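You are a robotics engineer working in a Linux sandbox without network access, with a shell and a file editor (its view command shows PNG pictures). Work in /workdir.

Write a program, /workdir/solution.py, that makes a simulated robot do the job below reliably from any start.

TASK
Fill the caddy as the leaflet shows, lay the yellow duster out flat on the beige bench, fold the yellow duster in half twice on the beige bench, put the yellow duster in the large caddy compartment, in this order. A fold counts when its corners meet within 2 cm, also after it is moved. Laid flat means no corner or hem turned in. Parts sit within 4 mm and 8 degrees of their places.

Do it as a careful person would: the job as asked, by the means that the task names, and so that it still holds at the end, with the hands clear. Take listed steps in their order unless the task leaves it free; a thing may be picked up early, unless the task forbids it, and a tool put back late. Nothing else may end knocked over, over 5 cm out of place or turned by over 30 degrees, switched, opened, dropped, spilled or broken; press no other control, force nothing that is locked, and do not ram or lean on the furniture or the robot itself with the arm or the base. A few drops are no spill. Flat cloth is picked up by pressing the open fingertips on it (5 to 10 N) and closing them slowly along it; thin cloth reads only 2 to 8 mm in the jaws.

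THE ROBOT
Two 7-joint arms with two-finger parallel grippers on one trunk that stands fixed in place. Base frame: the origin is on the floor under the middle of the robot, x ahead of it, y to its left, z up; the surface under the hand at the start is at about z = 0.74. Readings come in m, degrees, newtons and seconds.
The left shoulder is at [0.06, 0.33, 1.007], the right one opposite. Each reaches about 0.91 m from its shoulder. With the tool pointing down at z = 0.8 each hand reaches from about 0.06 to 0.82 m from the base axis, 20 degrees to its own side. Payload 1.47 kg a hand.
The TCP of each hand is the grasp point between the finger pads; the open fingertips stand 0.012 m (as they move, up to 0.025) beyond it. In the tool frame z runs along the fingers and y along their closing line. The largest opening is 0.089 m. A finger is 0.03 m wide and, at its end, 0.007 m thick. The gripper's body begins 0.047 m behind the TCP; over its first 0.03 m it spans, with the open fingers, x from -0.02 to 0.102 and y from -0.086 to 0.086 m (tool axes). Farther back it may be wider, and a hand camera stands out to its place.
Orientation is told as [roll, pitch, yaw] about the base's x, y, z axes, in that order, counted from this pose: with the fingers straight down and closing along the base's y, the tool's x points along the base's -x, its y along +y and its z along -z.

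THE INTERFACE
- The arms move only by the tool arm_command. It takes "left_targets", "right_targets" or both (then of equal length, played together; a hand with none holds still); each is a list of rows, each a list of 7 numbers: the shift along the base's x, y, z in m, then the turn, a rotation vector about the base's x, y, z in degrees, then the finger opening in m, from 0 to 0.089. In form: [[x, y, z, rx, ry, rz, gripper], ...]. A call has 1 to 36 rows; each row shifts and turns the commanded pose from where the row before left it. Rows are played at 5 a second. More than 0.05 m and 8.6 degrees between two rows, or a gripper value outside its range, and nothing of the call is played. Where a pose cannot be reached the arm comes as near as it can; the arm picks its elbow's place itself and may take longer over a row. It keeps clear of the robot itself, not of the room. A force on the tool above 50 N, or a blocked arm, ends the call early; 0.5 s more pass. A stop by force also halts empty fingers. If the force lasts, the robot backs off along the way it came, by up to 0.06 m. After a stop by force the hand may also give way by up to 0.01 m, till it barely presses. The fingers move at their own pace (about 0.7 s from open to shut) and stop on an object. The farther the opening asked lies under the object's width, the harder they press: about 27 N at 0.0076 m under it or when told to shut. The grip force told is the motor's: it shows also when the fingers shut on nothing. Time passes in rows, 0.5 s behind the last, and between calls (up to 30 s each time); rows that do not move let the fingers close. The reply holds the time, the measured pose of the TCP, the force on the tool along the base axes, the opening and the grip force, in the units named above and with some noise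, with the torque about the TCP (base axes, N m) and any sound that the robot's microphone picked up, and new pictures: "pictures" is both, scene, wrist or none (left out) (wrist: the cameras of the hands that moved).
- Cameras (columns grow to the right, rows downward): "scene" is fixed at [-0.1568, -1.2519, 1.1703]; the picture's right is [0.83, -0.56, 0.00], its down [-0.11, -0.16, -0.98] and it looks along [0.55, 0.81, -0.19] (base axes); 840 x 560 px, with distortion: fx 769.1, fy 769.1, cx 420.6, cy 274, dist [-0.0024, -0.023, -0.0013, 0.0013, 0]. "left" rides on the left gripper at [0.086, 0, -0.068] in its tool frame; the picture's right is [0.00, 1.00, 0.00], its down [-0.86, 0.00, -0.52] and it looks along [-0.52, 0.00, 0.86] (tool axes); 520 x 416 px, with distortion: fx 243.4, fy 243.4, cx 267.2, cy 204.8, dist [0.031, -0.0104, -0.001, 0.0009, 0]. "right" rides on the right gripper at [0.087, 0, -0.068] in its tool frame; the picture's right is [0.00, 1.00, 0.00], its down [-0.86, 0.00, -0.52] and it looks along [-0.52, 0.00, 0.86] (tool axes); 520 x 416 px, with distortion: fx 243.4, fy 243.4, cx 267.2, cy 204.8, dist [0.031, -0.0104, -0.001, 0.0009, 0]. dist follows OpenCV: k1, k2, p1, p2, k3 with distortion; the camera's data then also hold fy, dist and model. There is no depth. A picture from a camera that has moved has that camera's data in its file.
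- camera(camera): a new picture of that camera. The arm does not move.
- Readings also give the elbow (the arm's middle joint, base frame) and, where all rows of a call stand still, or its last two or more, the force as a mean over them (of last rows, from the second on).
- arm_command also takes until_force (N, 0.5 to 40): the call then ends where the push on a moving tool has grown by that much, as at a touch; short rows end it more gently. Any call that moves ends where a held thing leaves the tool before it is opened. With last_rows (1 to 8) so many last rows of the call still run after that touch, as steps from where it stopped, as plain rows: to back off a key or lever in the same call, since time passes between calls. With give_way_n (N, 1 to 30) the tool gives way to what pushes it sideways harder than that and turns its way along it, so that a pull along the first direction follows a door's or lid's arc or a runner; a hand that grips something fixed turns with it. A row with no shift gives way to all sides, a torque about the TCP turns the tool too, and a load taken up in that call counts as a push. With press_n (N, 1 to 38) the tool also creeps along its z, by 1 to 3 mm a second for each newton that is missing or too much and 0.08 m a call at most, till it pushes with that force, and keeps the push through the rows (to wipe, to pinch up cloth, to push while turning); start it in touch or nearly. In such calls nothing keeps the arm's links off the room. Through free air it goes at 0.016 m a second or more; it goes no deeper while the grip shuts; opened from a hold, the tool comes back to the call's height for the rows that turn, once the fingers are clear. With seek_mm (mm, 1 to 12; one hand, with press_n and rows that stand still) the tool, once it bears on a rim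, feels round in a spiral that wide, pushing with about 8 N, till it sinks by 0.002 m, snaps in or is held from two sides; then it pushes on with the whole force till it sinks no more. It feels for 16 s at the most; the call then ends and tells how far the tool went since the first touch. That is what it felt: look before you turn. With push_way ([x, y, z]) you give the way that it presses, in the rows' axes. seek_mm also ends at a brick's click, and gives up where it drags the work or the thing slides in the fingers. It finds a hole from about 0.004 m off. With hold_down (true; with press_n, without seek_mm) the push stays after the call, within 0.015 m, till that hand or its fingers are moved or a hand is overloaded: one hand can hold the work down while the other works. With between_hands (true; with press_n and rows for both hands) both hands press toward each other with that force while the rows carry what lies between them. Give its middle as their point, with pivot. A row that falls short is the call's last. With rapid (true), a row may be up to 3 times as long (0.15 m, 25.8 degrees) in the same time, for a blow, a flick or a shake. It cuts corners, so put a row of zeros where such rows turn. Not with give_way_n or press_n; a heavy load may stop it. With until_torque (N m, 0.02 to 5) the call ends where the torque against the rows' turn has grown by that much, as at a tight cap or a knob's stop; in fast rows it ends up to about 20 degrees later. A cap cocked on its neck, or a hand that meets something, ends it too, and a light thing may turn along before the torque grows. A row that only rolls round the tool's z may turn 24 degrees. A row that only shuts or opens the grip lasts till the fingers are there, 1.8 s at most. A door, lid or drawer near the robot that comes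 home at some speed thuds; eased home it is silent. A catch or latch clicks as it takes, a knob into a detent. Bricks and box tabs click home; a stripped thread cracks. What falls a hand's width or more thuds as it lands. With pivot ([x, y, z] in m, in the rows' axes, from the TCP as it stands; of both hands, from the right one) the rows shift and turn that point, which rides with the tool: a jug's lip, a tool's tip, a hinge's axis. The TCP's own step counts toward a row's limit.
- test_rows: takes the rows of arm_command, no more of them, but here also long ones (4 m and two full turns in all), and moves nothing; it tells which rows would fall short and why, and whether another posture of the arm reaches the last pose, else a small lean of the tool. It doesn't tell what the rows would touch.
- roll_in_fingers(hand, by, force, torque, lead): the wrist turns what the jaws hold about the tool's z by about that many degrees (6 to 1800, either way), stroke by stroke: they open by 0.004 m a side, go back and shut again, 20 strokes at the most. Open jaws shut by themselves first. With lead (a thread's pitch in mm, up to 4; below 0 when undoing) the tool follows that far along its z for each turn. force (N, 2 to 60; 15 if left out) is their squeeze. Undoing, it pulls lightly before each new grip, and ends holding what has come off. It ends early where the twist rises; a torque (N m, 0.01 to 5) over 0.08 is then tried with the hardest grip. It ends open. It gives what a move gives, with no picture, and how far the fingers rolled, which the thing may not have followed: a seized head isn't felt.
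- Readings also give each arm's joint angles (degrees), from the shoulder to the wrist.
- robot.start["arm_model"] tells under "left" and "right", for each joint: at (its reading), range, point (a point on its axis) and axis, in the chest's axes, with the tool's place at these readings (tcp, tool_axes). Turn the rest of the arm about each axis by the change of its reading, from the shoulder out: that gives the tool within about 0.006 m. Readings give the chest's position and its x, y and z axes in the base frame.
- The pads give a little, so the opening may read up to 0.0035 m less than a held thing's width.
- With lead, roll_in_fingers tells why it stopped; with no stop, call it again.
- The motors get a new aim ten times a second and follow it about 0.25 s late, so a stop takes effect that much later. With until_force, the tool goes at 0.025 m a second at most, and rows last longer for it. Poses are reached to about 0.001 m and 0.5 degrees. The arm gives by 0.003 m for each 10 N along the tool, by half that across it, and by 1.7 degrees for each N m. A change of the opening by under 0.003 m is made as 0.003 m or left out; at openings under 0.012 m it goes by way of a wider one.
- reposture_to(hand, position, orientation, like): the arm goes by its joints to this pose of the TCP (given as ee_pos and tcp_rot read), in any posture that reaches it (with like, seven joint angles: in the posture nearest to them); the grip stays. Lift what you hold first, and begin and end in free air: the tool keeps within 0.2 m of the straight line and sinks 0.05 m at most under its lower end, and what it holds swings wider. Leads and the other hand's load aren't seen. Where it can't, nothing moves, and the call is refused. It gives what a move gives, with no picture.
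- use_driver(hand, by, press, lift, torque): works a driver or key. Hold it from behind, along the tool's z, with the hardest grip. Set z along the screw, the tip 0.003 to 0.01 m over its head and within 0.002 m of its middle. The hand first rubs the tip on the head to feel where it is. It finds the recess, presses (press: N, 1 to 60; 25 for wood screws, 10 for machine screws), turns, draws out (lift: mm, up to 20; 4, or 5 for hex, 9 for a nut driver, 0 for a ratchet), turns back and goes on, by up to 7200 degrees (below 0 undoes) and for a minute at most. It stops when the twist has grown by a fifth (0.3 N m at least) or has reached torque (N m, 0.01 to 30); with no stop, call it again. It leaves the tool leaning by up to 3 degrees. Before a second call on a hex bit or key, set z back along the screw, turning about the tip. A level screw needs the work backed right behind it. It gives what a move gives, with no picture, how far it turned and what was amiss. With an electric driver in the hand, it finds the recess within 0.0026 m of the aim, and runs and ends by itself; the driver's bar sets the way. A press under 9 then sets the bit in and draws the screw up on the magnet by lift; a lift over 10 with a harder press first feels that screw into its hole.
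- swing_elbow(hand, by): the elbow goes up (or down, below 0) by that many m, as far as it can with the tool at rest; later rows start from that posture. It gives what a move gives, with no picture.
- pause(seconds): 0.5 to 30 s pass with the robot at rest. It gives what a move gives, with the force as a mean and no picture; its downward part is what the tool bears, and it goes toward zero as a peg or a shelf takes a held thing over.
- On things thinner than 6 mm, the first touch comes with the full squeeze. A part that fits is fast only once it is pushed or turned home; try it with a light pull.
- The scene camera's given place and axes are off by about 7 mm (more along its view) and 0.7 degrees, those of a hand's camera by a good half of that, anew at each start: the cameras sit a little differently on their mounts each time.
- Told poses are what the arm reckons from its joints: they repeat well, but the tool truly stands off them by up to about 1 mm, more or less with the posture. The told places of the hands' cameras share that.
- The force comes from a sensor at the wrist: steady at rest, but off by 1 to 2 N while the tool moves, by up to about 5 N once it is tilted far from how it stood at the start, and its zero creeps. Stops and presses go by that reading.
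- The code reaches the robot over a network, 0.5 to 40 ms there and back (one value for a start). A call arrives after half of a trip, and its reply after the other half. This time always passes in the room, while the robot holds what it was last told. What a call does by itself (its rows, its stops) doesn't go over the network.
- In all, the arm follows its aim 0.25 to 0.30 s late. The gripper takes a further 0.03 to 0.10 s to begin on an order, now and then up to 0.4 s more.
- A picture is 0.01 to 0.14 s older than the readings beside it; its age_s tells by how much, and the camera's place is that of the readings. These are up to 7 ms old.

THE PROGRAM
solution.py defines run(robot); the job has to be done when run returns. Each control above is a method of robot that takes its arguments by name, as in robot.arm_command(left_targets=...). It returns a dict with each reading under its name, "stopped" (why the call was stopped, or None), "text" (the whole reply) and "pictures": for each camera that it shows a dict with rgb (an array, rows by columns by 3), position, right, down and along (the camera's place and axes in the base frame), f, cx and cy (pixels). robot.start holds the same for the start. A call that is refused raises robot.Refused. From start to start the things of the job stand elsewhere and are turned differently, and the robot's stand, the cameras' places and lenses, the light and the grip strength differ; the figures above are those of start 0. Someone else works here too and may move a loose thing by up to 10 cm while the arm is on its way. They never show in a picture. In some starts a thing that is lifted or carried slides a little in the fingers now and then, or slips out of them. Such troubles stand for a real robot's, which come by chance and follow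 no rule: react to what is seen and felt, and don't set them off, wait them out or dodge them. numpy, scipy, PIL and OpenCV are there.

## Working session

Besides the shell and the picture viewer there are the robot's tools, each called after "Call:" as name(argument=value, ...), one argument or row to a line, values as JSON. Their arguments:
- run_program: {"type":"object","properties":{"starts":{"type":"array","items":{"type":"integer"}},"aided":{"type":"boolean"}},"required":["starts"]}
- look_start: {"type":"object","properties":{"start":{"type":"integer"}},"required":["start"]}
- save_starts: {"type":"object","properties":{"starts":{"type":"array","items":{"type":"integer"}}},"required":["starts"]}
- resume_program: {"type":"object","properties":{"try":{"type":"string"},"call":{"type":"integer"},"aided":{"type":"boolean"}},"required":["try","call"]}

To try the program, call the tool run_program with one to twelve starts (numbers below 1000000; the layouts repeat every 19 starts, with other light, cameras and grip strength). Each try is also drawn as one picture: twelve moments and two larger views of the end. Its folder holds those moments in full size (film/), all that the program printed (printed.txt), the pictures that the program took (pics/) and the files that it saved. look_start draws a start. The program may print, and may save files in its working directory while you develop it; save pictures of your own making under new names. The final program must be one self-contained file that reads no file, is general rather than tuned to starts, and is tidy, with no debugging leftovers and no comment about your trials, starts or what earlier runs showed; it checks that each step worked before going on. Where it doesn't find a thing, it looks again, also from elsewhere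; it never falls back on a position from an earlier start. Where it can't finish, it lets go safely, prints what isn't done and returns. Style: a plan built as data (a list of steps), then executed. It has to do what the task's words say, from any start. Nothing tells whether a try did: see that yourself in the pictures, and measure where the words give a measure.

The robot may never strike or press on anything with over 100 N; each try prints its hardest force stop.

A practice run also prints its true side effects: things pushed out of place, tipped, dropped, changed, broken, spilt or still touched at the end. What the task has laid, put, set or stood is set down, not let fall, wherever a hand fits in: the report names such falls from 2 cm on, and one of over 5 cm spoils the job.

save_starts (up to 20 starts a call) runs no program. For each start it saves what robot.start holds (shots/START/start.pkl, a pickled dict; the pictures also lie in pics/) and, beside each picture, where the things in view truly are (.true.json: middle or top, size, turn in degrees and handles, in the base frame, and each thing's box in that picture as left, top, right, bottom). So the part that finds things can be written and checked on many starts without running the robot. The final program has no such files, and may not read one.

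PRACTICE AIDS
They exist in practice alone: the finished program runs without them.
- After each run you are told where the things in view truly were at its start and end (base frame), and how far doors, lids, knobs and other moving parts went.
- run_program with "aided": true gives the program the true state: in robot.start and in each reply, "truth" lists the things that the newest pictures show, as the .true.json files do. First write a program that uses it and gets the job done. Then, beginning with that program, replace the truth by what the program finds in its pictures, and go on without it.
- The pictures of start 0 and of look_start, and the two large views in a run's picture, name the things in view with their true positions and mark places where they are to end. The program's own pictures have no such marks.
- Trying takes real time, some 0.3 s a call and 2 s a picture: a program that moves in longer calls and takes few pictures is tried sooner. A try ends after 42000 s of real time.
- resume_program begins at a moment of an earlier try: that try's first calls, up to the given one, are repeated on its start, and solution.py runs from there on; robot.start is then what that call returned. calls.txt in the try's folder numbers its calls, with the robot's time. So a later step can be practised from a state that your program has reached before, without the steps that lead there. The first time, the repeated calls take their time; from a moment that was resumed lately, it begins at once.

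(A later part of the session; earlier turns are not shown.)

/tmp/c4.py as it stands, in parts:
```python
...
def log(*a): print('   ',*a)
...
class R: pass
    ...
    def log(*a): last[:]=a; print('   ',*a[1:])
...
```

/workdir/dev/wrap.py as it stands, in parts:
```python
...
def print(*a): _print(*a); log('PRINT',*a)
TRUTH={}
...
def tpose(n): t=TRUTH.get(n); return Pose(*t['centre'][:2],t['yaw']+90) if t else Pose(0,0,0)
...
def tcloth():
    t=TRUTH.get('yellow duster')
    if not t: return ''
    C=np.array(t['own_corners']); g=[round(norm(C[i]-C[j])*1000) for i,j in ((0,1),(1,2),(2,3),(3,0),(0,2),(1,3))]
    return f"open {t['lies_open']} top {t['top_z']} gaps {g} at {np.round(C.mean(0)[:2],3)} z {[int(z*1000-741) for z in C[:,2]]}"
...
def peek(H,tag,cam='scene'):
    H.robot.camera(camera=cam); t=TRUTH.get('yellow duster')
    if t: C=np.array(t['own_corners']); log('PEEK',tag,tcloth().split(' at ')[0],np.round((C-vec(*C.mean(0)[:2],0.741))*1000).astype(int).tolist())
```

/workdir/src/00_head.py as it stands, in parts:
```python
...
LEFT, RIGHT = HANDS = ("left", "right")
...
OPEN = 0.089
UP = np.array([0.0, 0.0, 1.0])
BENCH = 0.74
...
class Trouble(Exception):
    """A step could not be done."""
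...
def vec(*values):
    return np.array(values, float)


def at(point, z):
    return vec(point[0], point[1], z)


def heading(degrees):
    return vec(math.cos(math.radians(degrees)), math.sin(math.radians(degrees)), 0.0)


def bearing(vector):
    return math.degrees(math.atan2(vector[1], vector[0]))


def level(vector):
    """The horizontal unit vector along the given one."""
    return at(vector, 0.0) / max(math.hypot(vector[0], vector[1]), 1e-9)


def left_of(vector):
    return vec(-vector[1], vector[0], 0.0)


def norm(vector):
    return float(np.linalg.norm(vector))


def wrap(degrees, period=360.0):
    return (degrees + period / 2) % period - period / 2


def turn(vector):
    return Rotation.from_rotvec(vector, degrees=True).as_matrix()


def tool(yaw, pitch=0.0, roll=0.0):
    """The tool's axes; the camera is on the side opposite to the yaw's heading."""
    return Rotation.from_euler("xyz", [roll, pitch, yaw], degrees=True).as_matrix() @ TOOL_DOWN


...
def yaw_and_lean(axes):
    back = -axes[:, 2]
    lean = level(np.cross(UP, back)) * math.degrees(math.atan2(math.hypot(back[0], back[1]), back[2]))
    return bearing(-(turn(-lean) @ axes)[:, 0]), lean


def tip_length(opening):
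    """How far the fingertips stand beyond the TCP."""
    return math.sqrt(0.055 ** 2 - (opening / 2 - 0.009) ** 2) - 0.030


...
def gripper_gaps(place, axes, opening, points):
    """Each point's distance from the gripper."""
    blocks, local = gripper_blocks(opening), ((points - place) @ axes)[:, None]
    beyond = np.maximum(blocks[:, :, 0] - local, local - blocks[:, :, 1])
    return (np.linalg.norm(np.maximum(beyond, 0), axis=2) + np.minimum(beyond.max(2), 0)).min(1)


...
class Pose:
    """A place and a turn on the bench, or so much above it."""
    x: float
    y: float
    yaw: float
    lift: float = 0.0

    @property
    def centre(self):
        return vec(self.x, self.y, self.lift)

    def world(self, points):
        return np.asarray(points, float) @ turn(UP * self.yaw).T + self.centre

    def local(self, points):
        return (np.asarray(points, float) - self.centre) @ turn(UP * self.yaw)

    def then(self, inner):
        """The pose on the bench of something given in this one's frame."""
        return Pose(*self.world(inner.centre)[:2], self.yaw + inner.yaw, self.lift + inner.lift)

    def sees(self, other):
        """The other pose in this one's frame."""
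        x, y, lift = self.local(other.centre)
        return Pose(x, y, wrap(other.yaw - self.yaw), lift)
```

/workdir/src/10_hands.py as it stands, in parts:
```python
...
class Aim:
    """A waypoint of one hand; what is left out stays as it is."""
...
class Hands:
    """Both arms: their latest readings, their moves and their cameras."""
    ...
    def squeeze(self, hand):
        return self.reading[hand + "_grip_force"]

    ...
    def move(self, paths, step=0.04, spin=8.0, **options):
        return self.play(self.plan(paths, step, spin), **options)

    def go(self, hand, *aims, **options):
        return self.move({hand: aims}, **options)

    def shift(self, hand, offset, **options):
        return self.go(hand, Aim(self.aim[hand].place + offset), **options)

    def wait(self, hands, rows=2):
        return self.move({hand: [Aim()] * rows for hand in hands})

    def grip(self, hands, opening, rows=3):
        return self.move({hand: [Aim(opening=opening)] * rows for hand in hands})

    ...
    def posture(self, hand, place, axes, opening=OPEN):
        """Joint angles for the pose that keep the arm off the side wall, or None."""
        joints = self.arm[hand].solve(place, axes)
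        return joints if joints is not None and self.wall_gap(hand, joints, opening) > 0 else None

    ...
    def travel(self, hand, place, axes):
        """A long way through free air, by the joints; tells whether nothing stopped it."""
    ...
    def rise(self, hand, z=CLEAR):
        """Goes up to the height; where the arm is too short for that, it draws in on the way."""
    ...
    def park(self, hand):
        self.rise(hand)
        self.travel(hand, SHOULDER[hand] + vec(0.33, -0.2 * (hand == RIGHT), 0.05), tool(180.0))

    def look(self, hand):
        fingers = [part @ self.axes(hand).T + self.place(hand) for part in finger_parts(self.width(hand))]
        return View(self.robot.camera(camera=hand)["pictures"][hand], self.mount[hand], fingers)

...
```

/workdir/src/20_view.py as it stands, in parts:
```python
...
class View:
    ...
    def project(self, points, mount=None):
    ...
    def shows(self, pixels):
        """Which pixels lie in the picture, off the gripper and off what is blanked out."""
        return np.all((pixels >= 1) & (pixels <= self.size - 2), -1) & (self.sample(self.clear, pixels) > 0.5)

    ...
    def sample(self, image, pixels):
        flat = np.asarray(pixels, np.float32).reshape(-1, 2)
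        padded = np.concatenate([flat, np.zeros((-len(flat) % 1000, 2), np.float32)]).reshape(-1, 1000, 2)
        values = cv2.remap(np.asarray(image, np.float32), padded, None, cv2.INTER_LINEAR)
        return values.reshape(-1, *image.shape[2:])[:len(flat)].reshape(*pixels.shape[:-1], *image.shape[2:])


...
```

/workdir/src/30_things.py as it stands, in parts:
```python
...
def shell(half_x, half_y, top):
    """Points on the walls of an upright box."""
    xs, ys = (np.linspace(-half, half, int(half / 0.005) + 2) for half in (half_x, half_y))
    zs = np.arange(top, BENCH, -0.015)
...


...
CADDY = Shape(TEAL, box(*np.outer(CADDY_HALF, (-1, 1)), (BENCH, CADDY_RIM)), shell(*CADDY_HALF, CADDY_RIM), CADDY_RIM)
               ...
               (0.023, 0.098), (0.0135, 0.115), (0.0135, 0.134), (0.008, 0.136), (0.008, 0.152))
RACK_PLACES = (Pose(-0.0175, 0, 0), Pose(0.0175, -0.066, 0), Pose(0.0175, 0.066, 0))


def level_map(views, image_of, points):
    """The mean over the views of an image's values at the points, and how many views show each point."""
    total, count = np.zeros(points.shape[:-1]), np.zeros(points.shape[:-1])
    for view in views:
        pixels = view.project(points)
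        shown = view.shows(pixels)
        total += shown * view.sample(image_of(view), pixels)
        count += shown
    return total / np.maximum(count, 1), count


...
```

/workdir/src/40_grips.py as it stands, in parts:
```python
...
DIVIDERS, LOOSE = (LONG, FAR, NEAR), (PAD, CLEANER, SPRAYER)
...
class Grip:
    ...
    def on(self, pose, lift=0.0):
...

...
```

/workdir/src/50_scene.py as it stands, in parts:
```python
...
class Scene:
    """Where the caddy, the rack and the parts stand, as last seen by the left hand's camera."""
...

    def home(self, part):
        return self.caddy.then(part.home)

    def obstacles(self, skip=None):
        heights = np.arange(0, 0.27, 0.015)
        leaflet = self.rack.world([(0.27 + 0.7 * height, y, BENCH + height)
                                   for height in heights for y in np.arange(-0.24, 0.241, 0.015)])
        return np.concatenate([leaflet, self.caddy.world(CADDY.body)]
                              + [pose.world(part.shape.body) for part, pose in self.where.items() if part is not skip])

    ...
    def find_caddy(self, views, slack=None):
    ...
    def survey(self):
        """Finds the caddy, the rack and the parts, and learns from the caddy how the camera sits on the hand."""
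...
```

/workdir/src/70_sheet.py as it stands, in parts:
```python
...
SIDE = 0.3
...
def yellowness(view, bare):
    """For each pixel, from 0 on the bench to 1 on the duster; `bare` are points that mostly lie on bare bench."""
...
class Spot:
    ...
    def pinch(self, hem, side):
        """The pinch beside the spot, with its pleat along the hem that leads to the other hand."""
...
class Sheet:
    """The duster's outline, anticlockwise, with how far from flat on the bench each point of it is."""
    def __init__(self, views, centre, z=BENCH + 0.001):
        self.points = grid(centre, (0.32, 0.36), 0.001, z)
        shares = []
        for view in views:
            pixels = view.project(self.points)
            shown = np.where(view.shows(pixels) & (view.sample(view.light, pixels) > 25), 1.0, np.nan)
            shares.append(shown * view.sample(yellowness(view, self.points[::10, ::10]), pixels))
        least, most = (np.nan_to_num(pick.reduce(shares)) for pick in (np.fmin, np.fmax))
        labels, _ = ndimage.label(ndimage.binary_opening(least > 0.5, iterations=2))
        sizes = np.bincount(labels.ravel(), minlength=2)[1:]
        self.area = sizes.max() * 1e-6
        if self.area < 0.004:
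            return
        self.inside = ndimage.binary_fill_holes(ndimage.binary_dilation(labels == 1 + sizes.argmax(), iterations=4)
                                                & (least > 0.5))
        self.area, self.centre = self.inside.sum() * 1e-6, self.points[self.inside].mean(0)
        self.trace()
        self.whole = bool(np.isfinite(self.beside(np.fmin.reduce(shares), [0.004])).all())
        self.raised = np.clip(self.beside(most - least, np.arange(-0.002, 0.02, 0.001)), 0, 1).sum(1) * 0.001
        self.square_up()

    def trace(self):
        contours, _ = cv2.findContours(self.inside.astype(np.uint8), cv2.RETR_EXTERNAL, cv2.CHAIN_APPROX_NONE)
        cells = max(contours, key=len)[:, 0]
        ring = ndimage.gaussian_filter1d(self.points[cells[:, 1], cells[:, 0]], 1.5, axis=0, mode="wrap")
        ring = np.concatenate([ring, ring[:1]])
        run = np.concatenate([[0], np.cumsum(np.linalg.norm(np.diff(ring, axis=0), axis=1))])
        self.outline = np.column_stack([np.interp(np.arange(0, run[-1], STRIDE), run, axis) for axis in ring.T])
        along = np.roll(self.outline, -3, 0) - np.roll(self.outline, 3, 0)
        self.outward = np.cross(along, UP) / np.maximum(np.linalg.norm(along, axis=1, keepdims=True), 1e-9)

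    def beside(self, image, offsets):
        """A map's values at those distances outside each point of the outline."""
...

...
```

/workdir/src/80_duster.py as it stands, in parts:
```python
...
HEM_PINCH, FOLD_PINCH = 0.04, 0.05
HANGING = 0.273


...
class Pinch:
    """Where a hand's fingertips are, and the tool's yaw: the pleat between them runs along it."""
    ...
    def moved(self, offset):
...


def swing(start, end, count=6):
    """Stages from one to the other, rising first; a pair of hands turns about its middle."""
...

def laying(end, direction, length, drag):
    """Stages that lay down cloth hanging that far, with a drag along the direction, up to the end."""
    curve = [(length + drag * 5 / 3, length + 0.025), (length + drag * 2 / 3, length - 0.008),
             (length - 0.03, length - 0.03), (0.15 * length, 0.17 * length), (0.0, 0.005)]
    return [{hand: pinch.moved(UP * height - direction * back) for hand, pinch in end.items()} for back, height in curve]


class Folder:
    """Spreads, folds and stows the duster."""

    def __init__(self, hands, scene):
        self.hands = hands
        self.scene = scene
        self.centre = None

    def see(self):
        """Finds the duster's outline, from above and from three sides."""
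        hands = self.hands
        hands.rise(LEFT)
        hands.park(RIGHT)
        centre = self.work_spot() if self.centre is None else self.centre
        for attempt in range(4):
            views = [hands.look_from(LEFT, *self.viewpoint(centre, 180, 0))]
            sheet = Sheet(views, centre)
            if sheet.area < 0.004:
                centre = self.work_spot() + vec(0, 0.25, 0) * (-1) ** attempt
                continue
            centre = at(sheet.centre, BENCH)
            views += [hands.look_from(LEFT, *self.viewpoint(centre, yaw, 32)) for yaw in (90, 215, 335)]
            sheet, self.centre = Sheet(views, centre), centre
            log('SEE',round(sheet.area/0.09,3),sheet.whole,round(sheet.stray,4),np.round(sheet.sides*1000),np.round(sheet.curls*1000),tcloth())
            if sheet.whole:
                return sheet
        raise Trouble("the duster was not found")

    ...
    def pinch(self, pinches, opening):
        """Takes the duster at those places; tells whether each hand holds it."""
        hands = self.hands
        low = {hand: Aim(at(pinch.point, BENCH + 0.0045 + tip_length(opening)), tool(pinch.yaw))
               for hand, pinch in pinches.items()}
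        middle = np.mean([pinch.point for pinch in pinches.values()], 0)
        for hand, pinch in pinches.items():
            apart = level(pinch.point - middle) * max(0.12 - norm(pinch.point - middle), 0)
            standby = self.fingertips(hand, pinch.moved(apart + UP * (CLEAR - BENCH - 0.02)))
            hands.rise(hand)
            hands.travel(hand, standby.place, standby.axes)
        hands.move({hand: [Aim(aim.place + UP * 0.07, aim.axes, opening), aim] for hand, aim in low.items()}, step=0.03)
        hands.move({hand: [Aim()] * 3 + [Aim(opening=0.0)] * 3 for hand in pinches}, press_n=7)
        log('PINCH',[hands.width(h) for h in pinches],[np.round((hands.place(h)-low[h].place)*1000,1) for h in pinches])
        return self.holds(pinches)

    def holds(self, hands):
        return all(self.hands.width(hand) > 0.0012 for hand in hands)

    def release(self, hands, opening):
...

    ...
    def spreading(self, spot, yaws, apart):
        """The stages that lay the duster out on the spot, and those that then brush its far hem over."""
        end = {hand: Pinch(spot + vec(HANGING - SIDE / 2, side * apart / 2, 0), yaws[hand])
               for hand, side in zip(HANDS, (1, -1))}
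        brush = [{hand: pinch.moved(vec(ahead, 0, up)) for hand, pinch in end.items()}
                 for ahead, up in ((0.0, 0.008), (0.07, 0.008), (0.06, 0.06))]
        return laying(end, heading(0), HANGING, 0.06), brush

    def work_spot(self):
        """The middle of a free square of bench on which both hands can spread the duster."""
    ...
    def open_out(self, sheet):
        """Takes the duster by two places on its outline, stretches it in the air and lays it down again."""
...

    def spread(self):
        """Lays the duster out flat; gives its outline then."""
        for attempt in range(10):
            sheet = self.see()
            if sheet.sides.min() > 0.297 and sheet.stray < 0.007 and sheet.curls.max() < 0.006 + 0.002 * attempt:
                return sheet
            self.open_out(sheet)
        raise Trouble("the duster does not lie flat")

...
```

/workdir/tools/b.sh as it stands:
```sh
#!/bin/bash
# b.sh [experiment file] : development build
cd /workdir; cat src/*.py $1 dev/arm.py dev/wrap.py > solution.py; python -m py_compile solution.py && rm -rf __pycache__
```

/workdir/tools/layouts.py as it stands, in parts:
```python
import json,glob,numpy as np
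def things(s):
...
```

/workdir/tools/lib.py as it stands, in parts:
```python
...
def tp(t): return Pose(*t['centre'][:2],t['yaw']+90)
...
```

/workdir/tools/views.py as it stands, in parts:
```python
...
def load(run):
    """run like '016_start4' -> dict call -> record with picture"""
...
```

View /workdir/viz/m.png

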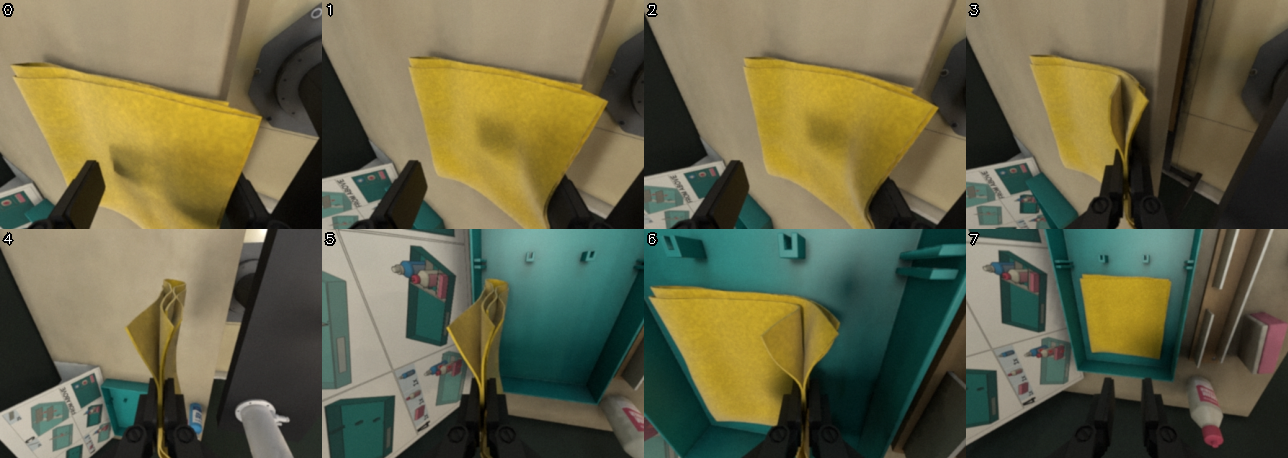

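```bash
cd /workdir && cp -r src src_ctx5 && python - <<'E'
import re
s=open('src/70_sheet.py').read()
s=s.replace('''        shares = []
        for view in views:
            pixels = view.project(self.points)
            shown = np.where(view.shows(pixels) & (view.sample(view.light, pixels) > 25), 1.0, np.nan)
            shares.append(shown * view.sample(yellowness(view, self.points[::10, ::10]), pixels))
''','''        shares = [self.yellow_in(view) for view in views]
''')
s=s.replace('''        self.whole = bool(np.isfinite(self.beside(np.fmin.reduce(shares), [0.004])).all())
''','''        around = self.outline + 0.004 * self.outward
        self.whole = (np.any([view.shows(view.project(around)) for view in views], 0).all()
                      and np.isfinite(self.beside(least, [0.004])).all())
''')
s=s.replace('''    def trace(self):''','''    def yellow_in(self, view):
        """How yellow the view shows each point of the map; not a number where it is hidden or dark."""
        pixels = view.project(self.points)
        shown = view.shows(pixels) & (view.sample(view.light, pixels) > 25)
        return np.where(shown, view.sample(yellowness(view, self.points[::10, ::10]), pixels), np.nan)

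    def still_in(self, view):
        """Whether the view shows the duster where it was."""
        return (self.yellow_in(view)[ndimage.binary_erosion(self.inside, iterations=9)] < 0.3).sum() < 300

    def trace(self):''')
s+='''
    def measures(self, length, width, stray):
        """Whether the outline is a clean rectangle with sides within those bounds."""
        pairs = sorted(self.sides.reshape(2, 2).T, key=sum)
        return self.stray < stray and all(low < side < high for (low, high), pair in zip((width, length), pairs)
                                          for side in pair)

    def side_facing(self, way):
        """The pose of the middle of the side that faces that way, with x across the duster, and how far across it is."""
        middles = (self.corners + np.roll(self.corners, -1, 0)) / 2
        spans = np.roll(middles, 2, 0) - middles
        k = np.argmin([level(span) @ way for span in spans])
        return Pose(*middles[k, :2], bearing(spans[k])), norm(spans[k])
'''
open('src/70_sheet.py','w').write(s)

s=open('src/50_scene.py').read()
s=s.replace('''    def home(self, part):''','''    @property
    def edge(self):
        """The x of the bench's near edge."""
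        return self.rack.x - RACK_FROM_EDGE

    def home(self, part):''')
s=s.replace('''        return np.concatenate([leaflet, self.caddy.world(CADDY.body)]''','''        return np.concatenate([leaflet, self.rack.world(RACK_BODY), self.caddy.world(CADDY.body)]''')
open('src/50_scene.py','w').write(s)
s=open('src/30_things.py').read()
s=s.replace('''

def level_map''','''
RACK_BODY, RACK_FROM_EDGE = shell(0.035, 0.125, BENCH + 0.014), 0.1315


def level_map''',1).replace('''0.066, 0))

RACK_BODY''','''0.066, 0))
RACK_BODY''')
open('src/30_things.py','w').write(s)

s=open('src/80_duster.py').read()
head=s[:s.index('    def spread(self):')]
head=head.replace('''HANGING = 0.273
''','''HANGING, HALF_HANGING = 0.273, 0.139
OVERHANG = 0.025
COMPARTMENT = Pose(0, 0.054, 0)
''')
head=head[:head.index('def laying(')]+'''def laying(end, curve):
    """Stages that draw hanging cloth onto the bench, away from the robot; the curve is (way still to go, height)."""
    return [{hand: pinch.moved(vec(-back, 0, height)) for hand, pinch in end.items()} for back, height in curve]


WHOLE_CURVE = ((0.373, 0.298), (0.313, 0.265), (0.243, 0.243), (0.041, 0.046), (0.0, 0.005))
HALF_CURVE = ((0.25, 0.153), (0.19, 0.128), (0.139, 0.112), (0.1, 0.09), (0.019, 0.022), (0.0, 0.005))


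def edgewise(hand, side, x, height, tilt, opening=0.0):
    """The aim that puts the nearer pad's front edge at x of the side's frame, with the fingers tilted toward its x."""
    ahead = heading(side.yaw)
    lean = turn(-left_of(ahead) * tilt)
    axes = lean @ tool(side.yaw + (90 if hand == LEFT else -90))
    middle = side.world((x, 0, BENCH + height)) + lean @ ahead * max(opening, 0.004) / 2
    return Aim(middle - axes[:, 2] * tip_length(opening), axes, opening)


def scooping(hand, side, over):
    """Aims that bring one finger under a side that overhangs the bench so far, raise it and shut the other on it."""
    way = [(-0.012, 0.09, 30), (-0.008, 0.003, 30), (0.012, -0.031, 30), (over - 0.006, -0.012, 33),
           (over - 0.004, 0.004, 38), (over + 0.002, 0.009, 40)]
    return ([edgewise(hand, side, *stage, OPEN) for stage in way],
            [edgewise(hand, side, over + 0.002, 0.01, 40, opening)
             for opening in (0.07, 0.055, 0.04, 0.028, 0.016, 0.006, 0, 0, 0)])


def turning_over(hand, side, over, length):
    """Aims that carry a held side over in an arc, so that it falls onto the opposite one."""
    start, end = over, length - over - 0.02
    return [edgewise(hand, side, start + (end - start) * (1 - math.cos(math.pi * share)) / 2,
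                     0.01 + 0.004 * share + 0.095 * math.sin(math.pi * share), 40 * (1 - share))
            for share in np.linspace(0.1, 1, 10)]


'''+head[head.index('class Folder'):]
head=head.replace("return laying(end, heading(0), HANGING, 0.06), brush","return laying(end, WHOLE_CURVE), brush")
head=head.replace("        self.centre = None\n","        self.centre = self.sheet = None\n")
head=head.replace('''            if sheet.whole:
                return sheet''','''            if sheet.whole:
                self.sheet = sheet
                return sheet''')
head=head.replace('''        hands.move({hand: [Aim(aim.place + UP * 0.07, aim.axes, opening), aim]''','''        if not all(self.unmoved(hand) for hand in pinches):
            return False
        hands.move({hand: [Aim(aim.place + UP * 0.07, aim.axes, opening), aim]''')
head=head.replace('''    def holds(self, hands):''','''    def unmoved(self, hand):
        ok = self.sheet.still_in(self.hands.look(hand))
        if not ok: log('MOVED',hand,tcloth())
        return ok

    def holds(self, hands):''')
tail='''    def lies_flat(self, leeway):
        sheet = self.sheet
        return (sheet.measures((0.297, 0.32), (0.297, 0.32), 0.007 + 0.001 * leeway)
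                and sheet.curls.max() < 0.006 + 0.002 * leeway)

    def spread(self):
        """Lays the duster out flat on the work spot."""
        for attempt in range(10):
            sheet = self.see()
            if self.lies_flat(min(attempt, 5)) and norm(sheet.centre - self.work_spot()) < 0.06:
                return
            self.open_out(sheet)
        raise Trouble("the duster does not lie flat")

    def ways_to_halve(self):
        """Yields pinches at both ends of the duster's middle line, and the hands' aims from there on."""
        side, width = self.sheet.side_facing(heading(90))
        places = [side.world((x, 0, BENCH)) for x in (0.019, width - 0.019)]
        for most, ahead, flips in product((0, 8, 16, 24), (0, 0.04, 0.08, 0.12), product((0, 180), repeat=2)):
            middle = vec(self.scene.edge + 0.245 + ahead, self.work_spot()[1], BENCH)
            pinches, end = {}, {}
            for hand, place, sign, flip in zip(HANDS, places, (1, -1), flips):
                yaw = flip - 90 * sign
                pinches[hand] = Pinch(place, yaw + wrap(side.yaw + 90))
                end[hand] = Pinch(middle + vec(0, sign * (width / 2 - 0.019), 0), yaw)
            lay = laying(end, HALF_CURVE)
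            paths = self.aims([pinches], FOLD_PINCH, 0) and self.aims(swing(pinches, lay[0], 4) + lay[1:], 0.0, most)
            if paths:
                log('HALVE',most,ahead,flips,pinches,end)
                yield pinches, paths, middle - vec(SIDE / 4, 0, 0)

    def halve(self):
        """Lifts the flat duster by its middle line, so that the halves hang together, and lays it down."""
        pinches, paths, centre = next(self.ways_to_halve(), (None,) * 3)
        if pinches is None:
            raise Trouble("the duster cannot be reached to fold it")
        if self.pinch(pinches, FOLD_PINCH) and self.hands.move(paths, step=0.017):
            self.centre = centre
        self.release(HANDS, 0.02)
        ok=self.see().measures((0.285, 0.32), (0.135, 0.165), 0.012)
        peek(self.hands,'halved')
        if not ok:
            raise Trouble("the first fold is not true")

    def reaches(self, hand, aims):
        return all(self.hands.posture(hand, aim.place, aim.axes, aim.opening) is not None for aim in aims)

    def hover(self, hand, aim):
        """Brings one hand to the aim and the other out of the way; tells whether the duster still lies as seen."""
        hands = self.hands
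        hands.park(RIGHT if hand == LEFT else LEFT)
        hands.rise(hand, aim.place[2])
        hands.travel(hand, aim.place, aim.axes)
        hands.grip([hand], OPEN, 2)
        return self.unmoved(hand)

    def slide(self, start, goal):
        """Presses the open fingertips on the duster at one pose and drags it to another."""
        hands, twist, options = self.hands, wrap(goal.yaw - start.yaw), []
        for hand, yaw, around in product(HANDS, (90, -90, 0, 180), (0, 360, -360)):
            stages = [Aim(at(start.centre + share * (goal.centre - start.centre), BENCH + 0.004 + tip_length(OPEN)),
                          tool(start.yaw + yaw + share * (twist + around)), OPEN) for share in np.linspace(0, 1, 7)]
            if abs(twist + around) < 200:
                postures = [hands.posture(hand, aim.place, aim.axes) for aim in stages]
                if all(joints is not None for joints in postures) and np.abs(np.diff(postures, axis=0)).max() < 90:
                    options.append((np.abs(postures)[:, 6].max() + 100 * (hand == RIGHT) + 50 * (yaw % 180 == 0),
                                    hand, stages))
        if not options:
            raise Trouble("the duster cannot be reached to slide it")
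        _, hand, stages = min(options, key=lambda option: option[0])
        log('SLIDE',hand,start,goal,yaw_and_lean(stages[0].axes)[0])
        if self.hover(hand, replace(stages[0], place=stages[0].place + UP * 0.14)):
            hands.go(hand, Aim(stages[0].place + UP * 0.008), step=0.03)
            hands.move({hand: [Aim()] * 8}, press_n=3)
            for aim in stages:
                aim.place[2] = hands.aim[hand].place[2]
            hands.go(hand, *stages[1:], step=0.008, spin=5, press_n=3)
            hands.shift(hand, UP * 0.08)
            self.centre = at(goal.centre, BENCH)
            return True
        return False

    def bring_to_edge(self, way, y):
        """Slides the duster until its side that faces that way overhangs the bench; gives that side and its span."""
        for _ in range(5):
            side, length = self.sheet.side_facing(way)
            log('SIDE',side,round(length,4),round(self.scene.edge-side.x,4))
            if abs(self.scene.edge - side.x - OVERHANG) < 0.004 and abs(side.yaw) < 3 and abs(side.y - y) < 0.02:
                return side, length
            middle, area = Pose(length / 2, 0, 0), self.sheet.area
            if self.slide(side.then(middle), Pose(self.scene.edge - OVERHANG, y, 0).then(middle)):
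                way = heading(180)
            if abs(self.see().area / area - 1) > 0.1:
                break
        raise Trouble("the duster did not slide to the bench's edge")

    def station(self, length, hands):
        """The hand and the y at which a side can be taken at the bench's edge and carried that far over."""
        for hand, y in product(hands, np.arange(0.02, -0.2, -0.02)):
            side = Pose(self.scene.edge - OVERHANG, y, 0)
            room = np.linalg.norm((self.scene.obstacles() - side.world((length / 2, 0, 0)))[:, :2], axis=1).min()
            aims = scooping(hand, side, OVERHANG)[0] + turning_over(hand, side, OVERHANG, length)
            if room > math.hypot(length / 2, SIDE / 4) + 0.025 and self.reaches(hand, aims):
                return hand, y
        raise Trouble("the bench's edge cannot be reached")

    def take_side(self, way, least, hands):
        """Grips a side through all its layers, at least that thick; gives the hand, the side, its overhang and span."""
        hand, y = self.station(self.sheet.side_facing(way)[1], hands)
        for _ in range(3):
            side, length = self.bring_to_edge(way, y)
            peek(self.hands,'edge')
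            way, over = heading(180), self.scene.edge - side.x
            scoop, shut = scooping(hand, side, over)
            if self.hover(hand, scoop[0]):
                if self.hands.go(hand, *scoop[1:3], step=0.02) and self.hands.go(hand, *scoop[3:], *shut, step=0.008):
                    log('TAKE',hand,self.hands.width(hand),self.hands.squeeze(hand)); self.hands.look(hand)
                    if self.hands.width(hand) > least:
                        return hand, side, over, length
                    self.hands.go(hand, *shut[4::-1], scoop[-1])
                self.hands.shift(hand, vec(-0.03, 0, 0.06), step=0.01)
            self.see()
        raise Trouble("the duster's side could not be gripped")

    def let_fall_flat(self, hand):
        """Opens a little and draws the fingers up, so that the side held upright falls flat."""
        self.hands.grip([hand], 0.021)
        self.hands.shift(hand, UP * 0.05, step=0.01)

    def quarter(self):
        """Takes one end of the once folded duster and lays it on the other."""
        long_side = self.sheet.corners[self.sheet.sides.argmax()] - self.sheet.corners[self.sheet.sides.argmax() - 3]
        way = level(long_side) * (-1 if long_side[1] > 0 else 1)
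        hand, side, over, length = self.take_side(way, 0.0022, HANDS)
        self.hands.go(hand, *turning_over(hand, side, over, length), step=0.015)
        log('LAID',self.hands.width(hand)); self.hands.look(hand)
        self.let_fall_flat(hand)
        self.centre = side.world((0.75 * length, 0, BENCH))
        crease, span = self.see().side_facing(heading(180))
        log('QUARTER',side.sees(crease),round(span,4),round(length,4)); peek(self.hands,'quartered')
        if not self.sheet.measures((0.135, 0.168), (0.13, 0.168), 0.012):
            raise Trouble("the second fold is not true")

    def stowing(self, over, length):
        """Aims that lower the hanging duster at the compartment's far wall and lay it toward the near one."""
        side, hang = self.scene.caddy.then(COMPARTMENT).then(Pose(-length / 2, 0, 0)), length - over
        way = [(-0.06, hang + 0.085), (length - 0.04, hang + 0.075), (length - 0.03, hang + 0.03),
               (length - 0.008, hang + 0.008)]
        way += [(length - 0.003 - (hang - 0.003) * math.sin(angle), 0.021 + (hang - 0.021) * math.cos(angle))
                for angle in np.radians((5, 25, 45, 65, 90))]
        aims = []
        for x, height in way:
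            options = (edgewise(LEFT, side, x, height, tilt) for tilt in range(10, 55, 3))
            aims.append(next((aim for aim in options if self.reaches(LEFT, [aim])), None))
        if None in aims:
            raise Trouble("the large compartment cannot be reached")
        return aims

    def stow(self):
        """Takes the folded duster by its open side and lays it in the large compartment."""
        hands, scene = self.hands, self.scene
        _, side, over, length = self.take_side(heading(0), 0.0036, [LEFT])
        lift = [edgewise(LEFT, side, over + x, height, tilt)
                for x, height, tilt in ((0.01, 0.05, 35), (0.05, 0.12, 20), (0.09, 0.2, 10))]
        aims = self.stowing(over, length)
        log('STOW',[round(norm(yaw_and_lean(a.axes)[1])) for a in aims])
        front = Aim(vec(lift[-1].place[0], *aims[0].place[1:]))
        if hands.go(LEFT, *lift, front, aims[0], step=0.025):
            hands.wait([LEFT], 1)
            log('CADDY',scene.find_caddy([hands.look(LEFT)]),scene.caddy,tpose('caddy'),hands.width(LEFT))
            aims = self.stowing(over, length)
            hands.go(LEFT, *aims[1:3], step=0.02) and hands.go(LEFT, *aims[3:], step=0.012)
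            hands.look(LEFT)
        self.let_fall_flat(LEFT)
        hands.rise(LEFT); hands.wait([LEFT],1); hands.look(LEFT); peek(hands,'stowed')
        log('INSIDE',np.round(tpose('caddy').then(COMPARTMENT).local(TRUTH['yellow duster']['centre'])*1000))
'''
open('src/80_duster.py','w').write(head+tail)
E
cat > dev/e.py <<'E'
def run(robot):
    H=Hands(robot); S=Scene(H); F=Folder(H,S)
    H.park(RIGHT)
    S.survey(); log('MOUNT',H.mount[LEFT].tolist())
    S.where={p:q for p,q in S.where.items() if q.y>S.caddy.y-0.2}
    log('SPOT',F.work_spot())
    try:
        F.spread(); peek(H,'flat'); F.halve(); F.quarter(); F.stow()
    except Trouble as e: print('TROUBLE',e); return
E
cat /tmp/c4.py | head -30
```

```text
exec(open('/workdir/tools/lib.py').read())
import time
def log(*a): print('   ',*a)
tnear=lambda p:''
Pinch.__repr__=lambda p:f"({p.point[0]:.3f},{p.point[1]:.3f},{wrap(p.yaw):.0f})"
class Stop(Exception): pass
def stop(*a,**k): raise Stop
class R: pass
def rect(c,hx,hy):
    r=R(); r.corners=np.array([c+vec(a*hx,b*hy,0) for a,b in((1,-1),(1,1),(-1,1),(-1,-1))]); r.sides=np.linalg.norm(np.roll(r.corners,-1,0)-r.corners,axis=1); return r
for s in range(19):
    d=pickle.load(open(f'shots/{s}/start.pkl','rb')); T=layout(s); t=T['yellow duster']
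    r=R(); r.start=d; H=Hands(r); S=Scene(H); F=Folder(H,S)
    S.caddy=tp(T['caddy']); S.rack=tp(T['long divider']).then(Pose(0.0175,0,0)); H.wall=S.rack.y+0.28; S.edge=S.rack.x-0.1315
    for q in LOOSE: S.where[q]=S.home(q)
    t0=time.time(); c=F.work_spot(); print(s,c,round(time.time()-t0,1)); F.pinch=stop
    last=[]
    def log(*a): last[:]=a; print('   ',*a[1:])
    for k in range(2):
        try: F.fold(rect(c,0.15 if k==0 else 0.075,0.15))
        except Stop: c=np.mean([p.point for p in last[4].values()],0)-0.06*last[5]
        except Trouble as e: print(s,e)
    if time.time()-t0>2: print('   slow',time.time()-t0)
```

```bash
cd /workdir && python - <<'E'
s=open('src/80_duster.py').read()
s=s.replace('''        long_side = self.sheet.corners[self.sheet.sides.argmax()] - self.sheet.corners[self.sheet.sides.argmax() - 3]
        way = level(long_side) * (-1 if long_side[1] > 0 else 1)
''','''        way = max(heading(180), heading(270), key=lambda way: self.sheet.side_facing(way)[1])
''')
open('src/80_duster.py','w').write(s)
E
cat > /tmp/c5.py <<'E'
exec(open('/workdir/tools/lib.py').read())
import time
out=[]
def log(*a): out.append(a)
tnear=lambda p:''
Pinch.__repr__=lambda p:f"({p.point[0]:.3f},{p.point[1]:.3f},{wrap(p.yaw):.0f})"
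class Stop(Exception): pass
def stop(*a,**k): raise Stop
class R: pass
def rect(c,hx,hy):
    r=Sheet.__new__(Sheet); r.corners=np.array([c+vec(a*hx,b*hy,0) for a,b in((1,-1),(1,1),(-1,1),(-1,-1))]); return r
for s in range(19):
    d=pickle.load(open(f'shots/{s}/start.pkl','rb')); T=layout(s)
    r=R(); r.start=d; H=Hands(r); S=Scene(H); F=Folder(H,S)
    S.caddy=tp(T['caddy']); S.rack=tp(T['long divider']).then(Pose(0.0175,0,0)); H.wall=S.rack.y+0.28
    for q in LOOSE: S.where[q]=S.home(q)
    t0=time.time(); c=F.work_spot(); F.sheet=rect(c,.15,.15); F.hover=stop; L=[s,round(S.edge,2),np.round([S.caddy.x,S.caddy.y,S.caddy.yaw],2),c[:2]]
    try:
        p,paths,c2=next(F.ways_to_halve()); L+=[out[-1][1:4]]
        h,y=F.station(0.3,HANDS); L+=[h[0],round(y,2)]
        try: F.slide(Pose(*c2[:2],90),Pose(S.edge+0.125,y,0))
        except Stop: L+=[out[-1][1][0],round(out[-1][4])]
        h2,y2=F.station(0.145,[LEFT]); L+=[round(y2,2)]
        try: F.slide(Pose(S.edge+0.2,y,180),Pose(S.edge+0.05,y2,0))
        except Stop: L+=[out[-1][1][0],round(out[-1][4])]
        A=F.stowing(0.025,0.145); L+=[[round(norm(yaw_and_lean(a.axes)[1])) for a in A]]
        ob=S.obstacles(); L+=[round(1000*min(gripper_gaps(a.place,a.axes,0.021,ob).min() for a in A))]
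    except (Trouble,StopIteration) as e: L+=[repr(e)]
    print(*L,round(time.time()-t0,1))
E
python /tmp/c5.py
```

```text
0 0.38 [0.66 0.26 0.  ] [ 0.57 -0.16] (0, 0, (0, 0)) l -0.1 l 180 -0.02 l -90 [10, 10, 10, 10, 10, 10, 10, 10, 10] 9 0.7
1 0.23 [0.52 0.41 0.  ] [ 0.5 -0.1] (0, 0, (0, 0)) l 0.02 l 180 0.02 l -90 [10, 10, 10, 10, 10, 10, 10, 10, 10] 9 0.6
2 0.38 [0.67 0.46 0.  ] [ 0.57 -0.  ] (0, 0, (0, 0)) l -0.02 l 180 -0.02 l -90 [10, 10, 10, 10, 10, 10, 10, 10, 10] 9 0.4
3 0.28 [0.56 0.49 1.  ] [ 0.5 -0. ] (0, 0, (0, 0)) l 0.02 l 180 0.02 l -90 [10, 10, 10, 10, 10, 10, 10, 10, 10] 9 0.3
4 0.33 [0.62 0.35 1.  ] [ 0.52 -0.06] (0, 0, (0, 0)) l 0.0 l 180 0.0 l -90 [10, 10, 10, 10, 10, 10, 10, 10, 10] 9 0.5
5 0.43 [0.71 0.44 1.  ] [ 0.62 -0.02] (0, 0, (0, 0)) l -0.02 l 180 -0.02 l -90 [10, 10, 10, 10, 10, 10, 10, 10, 10] 9 0.6
6 0.23 [ 0.52  0.28 -1.  ] [ 0.5  -0.22] (0, 0.04, (0, 0)) l -0.06 l 180 0.02 l -90 [10, 10, 10, 10, 10, 10, 10, 10, 10] 9 2.1
7 0.38 [0.65 0.41 1.  ] [ 0.57 -0.06] (0, 0, (0, 0)) l -0.02 l 180 -0.02 l -90 [10, 10, 10, 10, 10, 10, 10, 10, 10] 9 0.6
8 0.43 [0.72 0.41 0.  ] [ 0.62 -0.02] (0, 0, (0, 0)) l -0.02 l 180 -0.02 l -90 [10, 10, 10, 10, 10, 10, 10, 10, 10] 9 0.6
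9 0.28 [0.56 0.35 1.  ] [ 0.5  -0.08] (0, 0, (0, 0)) l 0.0 l 180 0.02 l -90 [10, 10, 10, 10, 10, 10, 10, 10, 10] 9 0.3
10 0.43 [ 0.71  0.43 -2.  ] [ 0.62 -0.02] (0, 0, (0, 0)) l -0.02 l 180 -0.02 l -90 [10, 10, 10, 10, 10, 10, 10, 10, 10] 9 0.6
11 0.33 [0.62 0.41 0.  ] [ 0.52 -0.02] (0, 0, (0, 0)) l 0.0 l 180 0.0 l -90 [10, 10, 10, 10, 10, 10, 10, 10, 10] 9 0.4
12 0.38 [0.67 0.36 0.  ] [ 0.57 -0.06] (0, 0, (0, 0)) l -0.02 l 180 -0.02 l -90 [10, 10, 10, 10, 10, 10, 10, 10, 10] 9 0.5
13 0.28 [0.57 0.46 0.  ] [ 0.5 -0. ] (0, 0, (0, 0)) l 0.02 l 180 0.02 l -90 [10, 10, 10, 10, 10, 10, 10, 10, 10] 9 0.3
14 0.23 [0.52 0.46 0.  ] [ 0.5  -0.06] (0, 0, (0, 0)) l 0.02 l 180 0.02 l -90 [10, 10, 10, 10, 10, 10, 10, 10, 10] 9 0.6
15 0.33 [0.62 0.41 0.  ] [ 0.52 -0.02] (0, 0, (0, 0)) l 0.0 l 180 0.0 l -90 [10, 10, 10, 10, 10, 10, 10, 10, 10] 9 0.4
16 0.23 [0.52 0.51 0.  ] [ 0.5 -0. ] (0, 0, (0, 0)) l 0.02 l 180 0.02 l -90 [10, 10, 10, 10, 10, 10, 10, 10, 10] 9 0.4
17 0.23 [ 0.51  0.38 -1.  ] [ 0.5  -0.16] (0, 0.04, (0, 0)) l 0.02 l 180 0.02 l -90 [10, 10, 10, 10, 10, 10, 10, 10, 10] 9 1.9
18 0.38 [0.66 0.4  2.  ] [ 0.57 -0.06] (0, 0, (0, 0)) l -0.02 l 180 -0.02 l -90 [10, 10, 10, 10, 10, 10, 10, 10, 10] 9 0.6
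```

```bash
cd /workdir && tools/b.sh dev/e.py
```

```text
(no output)
```

Call:
run_program(
  starts=[0,3,5,6],
  aided=true,
)

```text
start 0: the program ran to its end; ended at 572 s after 289 calls; force stops 0; side effects: none; picture: runs/046_start0/film.png
truly, at the start (base frame, m): caddy middle [0.663, 0.255, 0.765], turned -90.0 degrees; long divider middle [0.494, 0.26, 0.765], turned -90.0 degrees; short divider middle [0.529, 0.326, 0.765], turned -90.0 degrees; short divider middle [0.529, 0.194, 0.765], turned -90.0 degrees; glass spray bottle middle [0.418, 0.305, 0.816], turned 104.0 degrees; cream cleaner bottle middle [0.545, 0.462, 0.811], turned -123.0 degrees; pink sponge middle [0.414, 0.114, 0.77], turned 27.0 degrees; yellow duster middle [0.604, -0.171, 0.756], its own corners [[0.657, -0.091, 0.742], [0.719, -0.166, 0.741], [0.494, -0.203, 0.741], [0.604, -0.07, 0.745]], 33% lying open; beige bench top [0.68, -0.43, 0.74], turned -90.0 degrees; large caddy compartment top [0.663, 0.309, 0.743], turned -90.0 degrees
truly, at the end (base frame, m): caddy middle [0.663, 0.255, 0.765], turned -90.0 degrees; long divider middle [0.494, 0.26, 0.765], turned -90.0 degrees; short divider middle [0.529, 0.326, 0.765], turned -90.0 degrees; short divider middle [0.529, 0.194, 0.765], turned -90.0 degrees; glass spray bottle middle [0.418, 0.305, 0.816], turned 104.0 degrees; cream cleaner bottle middle [0.545, 0.462, 0.811], turned -123.0 degrees; pink sponge middle [0.414, 0.114, 0.77], turned 27.0 degrees; yellow duster middle [0.579, -0.162, 0.741], its own corners [[0.73, -0.006, 0.741], [0.454, -0.048, 0.741], [0.426, -0.317, 0.741], [0.73, -0.31, 0.751]], 100% lying open; beige bench top [0.68, -0.43, 0.74], turned -90.0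 degrees; large caddy compartment top [0.663, 0.309, 0.743], turned -90.0 degrees; leaflet middle [0.885, 0.236, 0.873], turned -89.0 degrees; edge brush middle [0.67, -0.314, 0.433], turned -90.0 degrees; edge brush middle [0.67, -0.252, 0.433], turned -90.0 degrees; edge brush middle [0.67, -0.376, 0.433], turned -90.0 degrees; thumb nut middle [0.7, -0.06, 0.425], turned -90.0 degrees; edge brush middle [0.67, -0.19, 0.433], turned -90.0 degrees
TROUBLE the duster does not lie flat

start 3: the program ran to its end; ended at 361 s after 209 calls; force stops 0; side effects: none; picture: runs/046_start3/film.png
truly, at the start (base frame, m): caddy middle [0.561, 0.49, 0.765], turned -89.0 degrees; long divider middle [0.394, 0.46, 0.765], turned -90.0 degrees; short divider middle [0.429, 0.526, 0.765], turned -90.0 degrees; short divider middle [0.429, 0.394, 0.765], turned -90.0 degrees; glass spray bottle middle [0.333, 0.311, 0.816], turned -95.0 degrees; cream cleaner bottle middle [0.339, 0.668, 0.811], turned 144.0 degrees; pink sponge middle [0.331, 0.466, 0.77], turned -115.0 degrees; yellow duster middle [0.487, 0.067, 0.755], its own corners [[0.545, 0.135, 0.741], [0.602, 0.048, 0.741], [0.378, 0.067, 0.741], [0.434, 0.191, 0.741]], 37% lying open; beige bench top [0.58, -0.23, 0.74], turned -90.0 degrees; large caddy compartment top [0.56, 0.544, 0.743], turned -89.0 degrees; leaflet middle [0.789, 0.489, 0.873], turned -88.0 degrees
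truly, at the end (base frame, m): caddy middle [0.561, 0.49, 0.765], turned -89.0 degrees; long divider middle [0.394, 0.46, 0.765], turned -90.0 degrees; short divider middle [0.429, 0.526, 0.765], turned -90.0 degrees; short divider middle [0.429, 0.394, 0.765], turned -90.0 degrees; glass spray bottle middle [0.333, 0.311, 0.816], turned -95.0 degrees; cream cleaner bottle middle [0.339, 0.668, 0.811], turned 144.0 degrees; pink sponge middle [0.331, 0.466, 0.77], turned -115.0 degrees; yellow duster middle [0.547, 0.539, 0.748], its own corners [[0.486, 0.463, 0.751], [0.479, 0.465, 0.748], [0.474, 0.466, 0.747], [0.475, 0.47, 0.745]], 27% lying open; beige bench top [0.58, -0.23, 0.74], turned -90.0 degrees; large caddy compartment top [0.56, 0.544, 0.743], turned -89.0 degrees; leaflet middle [0.789, 0.489, 0.873], turned -88.0 degrees

start 5: the program ran to its end; ended at 367 s after 209 calls; force stops 0; side effects: none; picture: runs/046_start5/film.png
truly, at the start (base frame, m): caddy middle [0.708, 0.44, 0.765], turned -89.0 degrees; long divider middle [0.544, 0.41, 0.765], turned -90.0 degrees; short divider middle [0.579, 0.476, 0.765], turned -90.0 degrees; short divider middle [0.579, 0.344, 0.765], turned -90.0 degrees; glass spray bottle middle [0.477, 0.217, 0.816], turned 55.0 degrees; cream cleaner bottle middle [0.463, 0.535, 0.811], turned -171.0 degrees; pink sponge middle [0.485, 0.324, 0.77], turned -73.0 degrees; yellow duster middle [0.657, -0.018, 0.756], its own corners [[0.739, 0.042, 0.741], [0.768, -0.059, 0.741], [0.52, -0.044, 0.741], [0.643, 0.101, 0.741]], 40% lying open; beige bench top [0.73, -0.28, 0.74], turned -90.0 degrees; large caddy compartment top [0.708, 0.494, 0.743], turned -89.0 degrees
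truly, at the end (base frame, m): caddy middle [0.708, 0.44, 0.765], turned -89.0 degrees; long divider middle [0.544, 0.41, 0.765], turned -90.0 degrees; short divider middle [0.579, 0.476, 0.765], turned -90.0 degrees; short divider middle [0.579, 0.344, 0.765], turned -90.0 degrees; glass spray bottle middle [0.477, 0.217, 0.816], turned 55.0 degrees; cream cleaner bottle middle [0.463, 0.535, 0.811], turned -171.0 degrees; pink sponge middle [0.485, 0.324, 0.77], turned -73.0 degrees; yellow duster middle [0.696, 0.491, 0.748], its own corners [[0.626, 0.422, 0.745], [0.636, 0.426, 0.767], [0.624, 0.423, 0.755], [0.625, 0.42, 0.748]], 27% lying open; beige bench top [0.73, -0.28, 0.74], turned -90.0 degrees; large caddy compartment top [0.708, 0.494, 0.743], turned -89.0 degrees; leaflet middle [0.93, 0.401, 0.873], turned -89.0 degrees

start 6: the program ran to its end; ended at 409 s after 231 calls; force stops 0; side effects: none; picture: runs/046_start6/film.png
truly, at the start (base frame, m): caddy middle [0.516, 0.277, 0.765], turned -91.0 degrees; long divider middle [0.344, 0.31, 0.765], turned -90.0 degrees; short divider middle [0.379, 0.376, 0.765], turned -90.0 degrees; short divider middle [0.379, 0.244, 0.765], turned -90.0 degrees; glass spray bottle middle [0.266, 0.065, 0.816], turned 151.0 degrees; cream cleaner bottle middle [0.266, 0.286, 0.811], turned 172.0 degrees; pink sponge middle [0.302, 0.515, 0.77], turned 37.0 degrees; yellow duster middle [0.484, -0.109, 0.755], its own corners [[0.541, -0.049, 0.743], [0.599, -0.139, 0.741], [0.389, -0.112, 0.741], [0.429, 0.029, 0.741]], 41% lying open; beige bench top [0.53, -0.38, 0.74], turned -90.0 degrees; large caddy compartment top [0.516, 0.331, 0.743], turned -91.0 degrees; leaflet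 middle [0.734, 0.31, 0.873], turned -90.0 degrees
truly, at the end (base frame, m): caddy middle [0.516, 0.277, 0.765], turned -91.0 degrees; long divider middle [0.346, 0.31, 0.765], turned -90.0 degrees; short divider middle [0.379, 0.376, 0.765], turned -90.0 degrees; short divider middle [0.379, 0.244, 0.765], turned -90.0 degrees; glass spray bottle middle [0.273, 0.162, 0.763], turned 169.0 degrees; cream cleaner bottle middle [0.266, 0.286, 0.811], turned 172.0 degrees; pink sponge middle [0.302, 0.515, 0.77], turned 37.0 degrees; yellow duster middle [0.298, 0.178, 0.77], its own corners [[0.289, 0.095, 0.78], [0.276, 0.093, 0.786], [0.26, 0.085, 0.79], [0.256, 0.1, 0.787]], 22% lying open; beige bench top [0.53, -0.38, 0.74], turned -90.0 degrees; large caddy compartment top [0.516, 0.331, 0.743], turned -91.0 degrees
```

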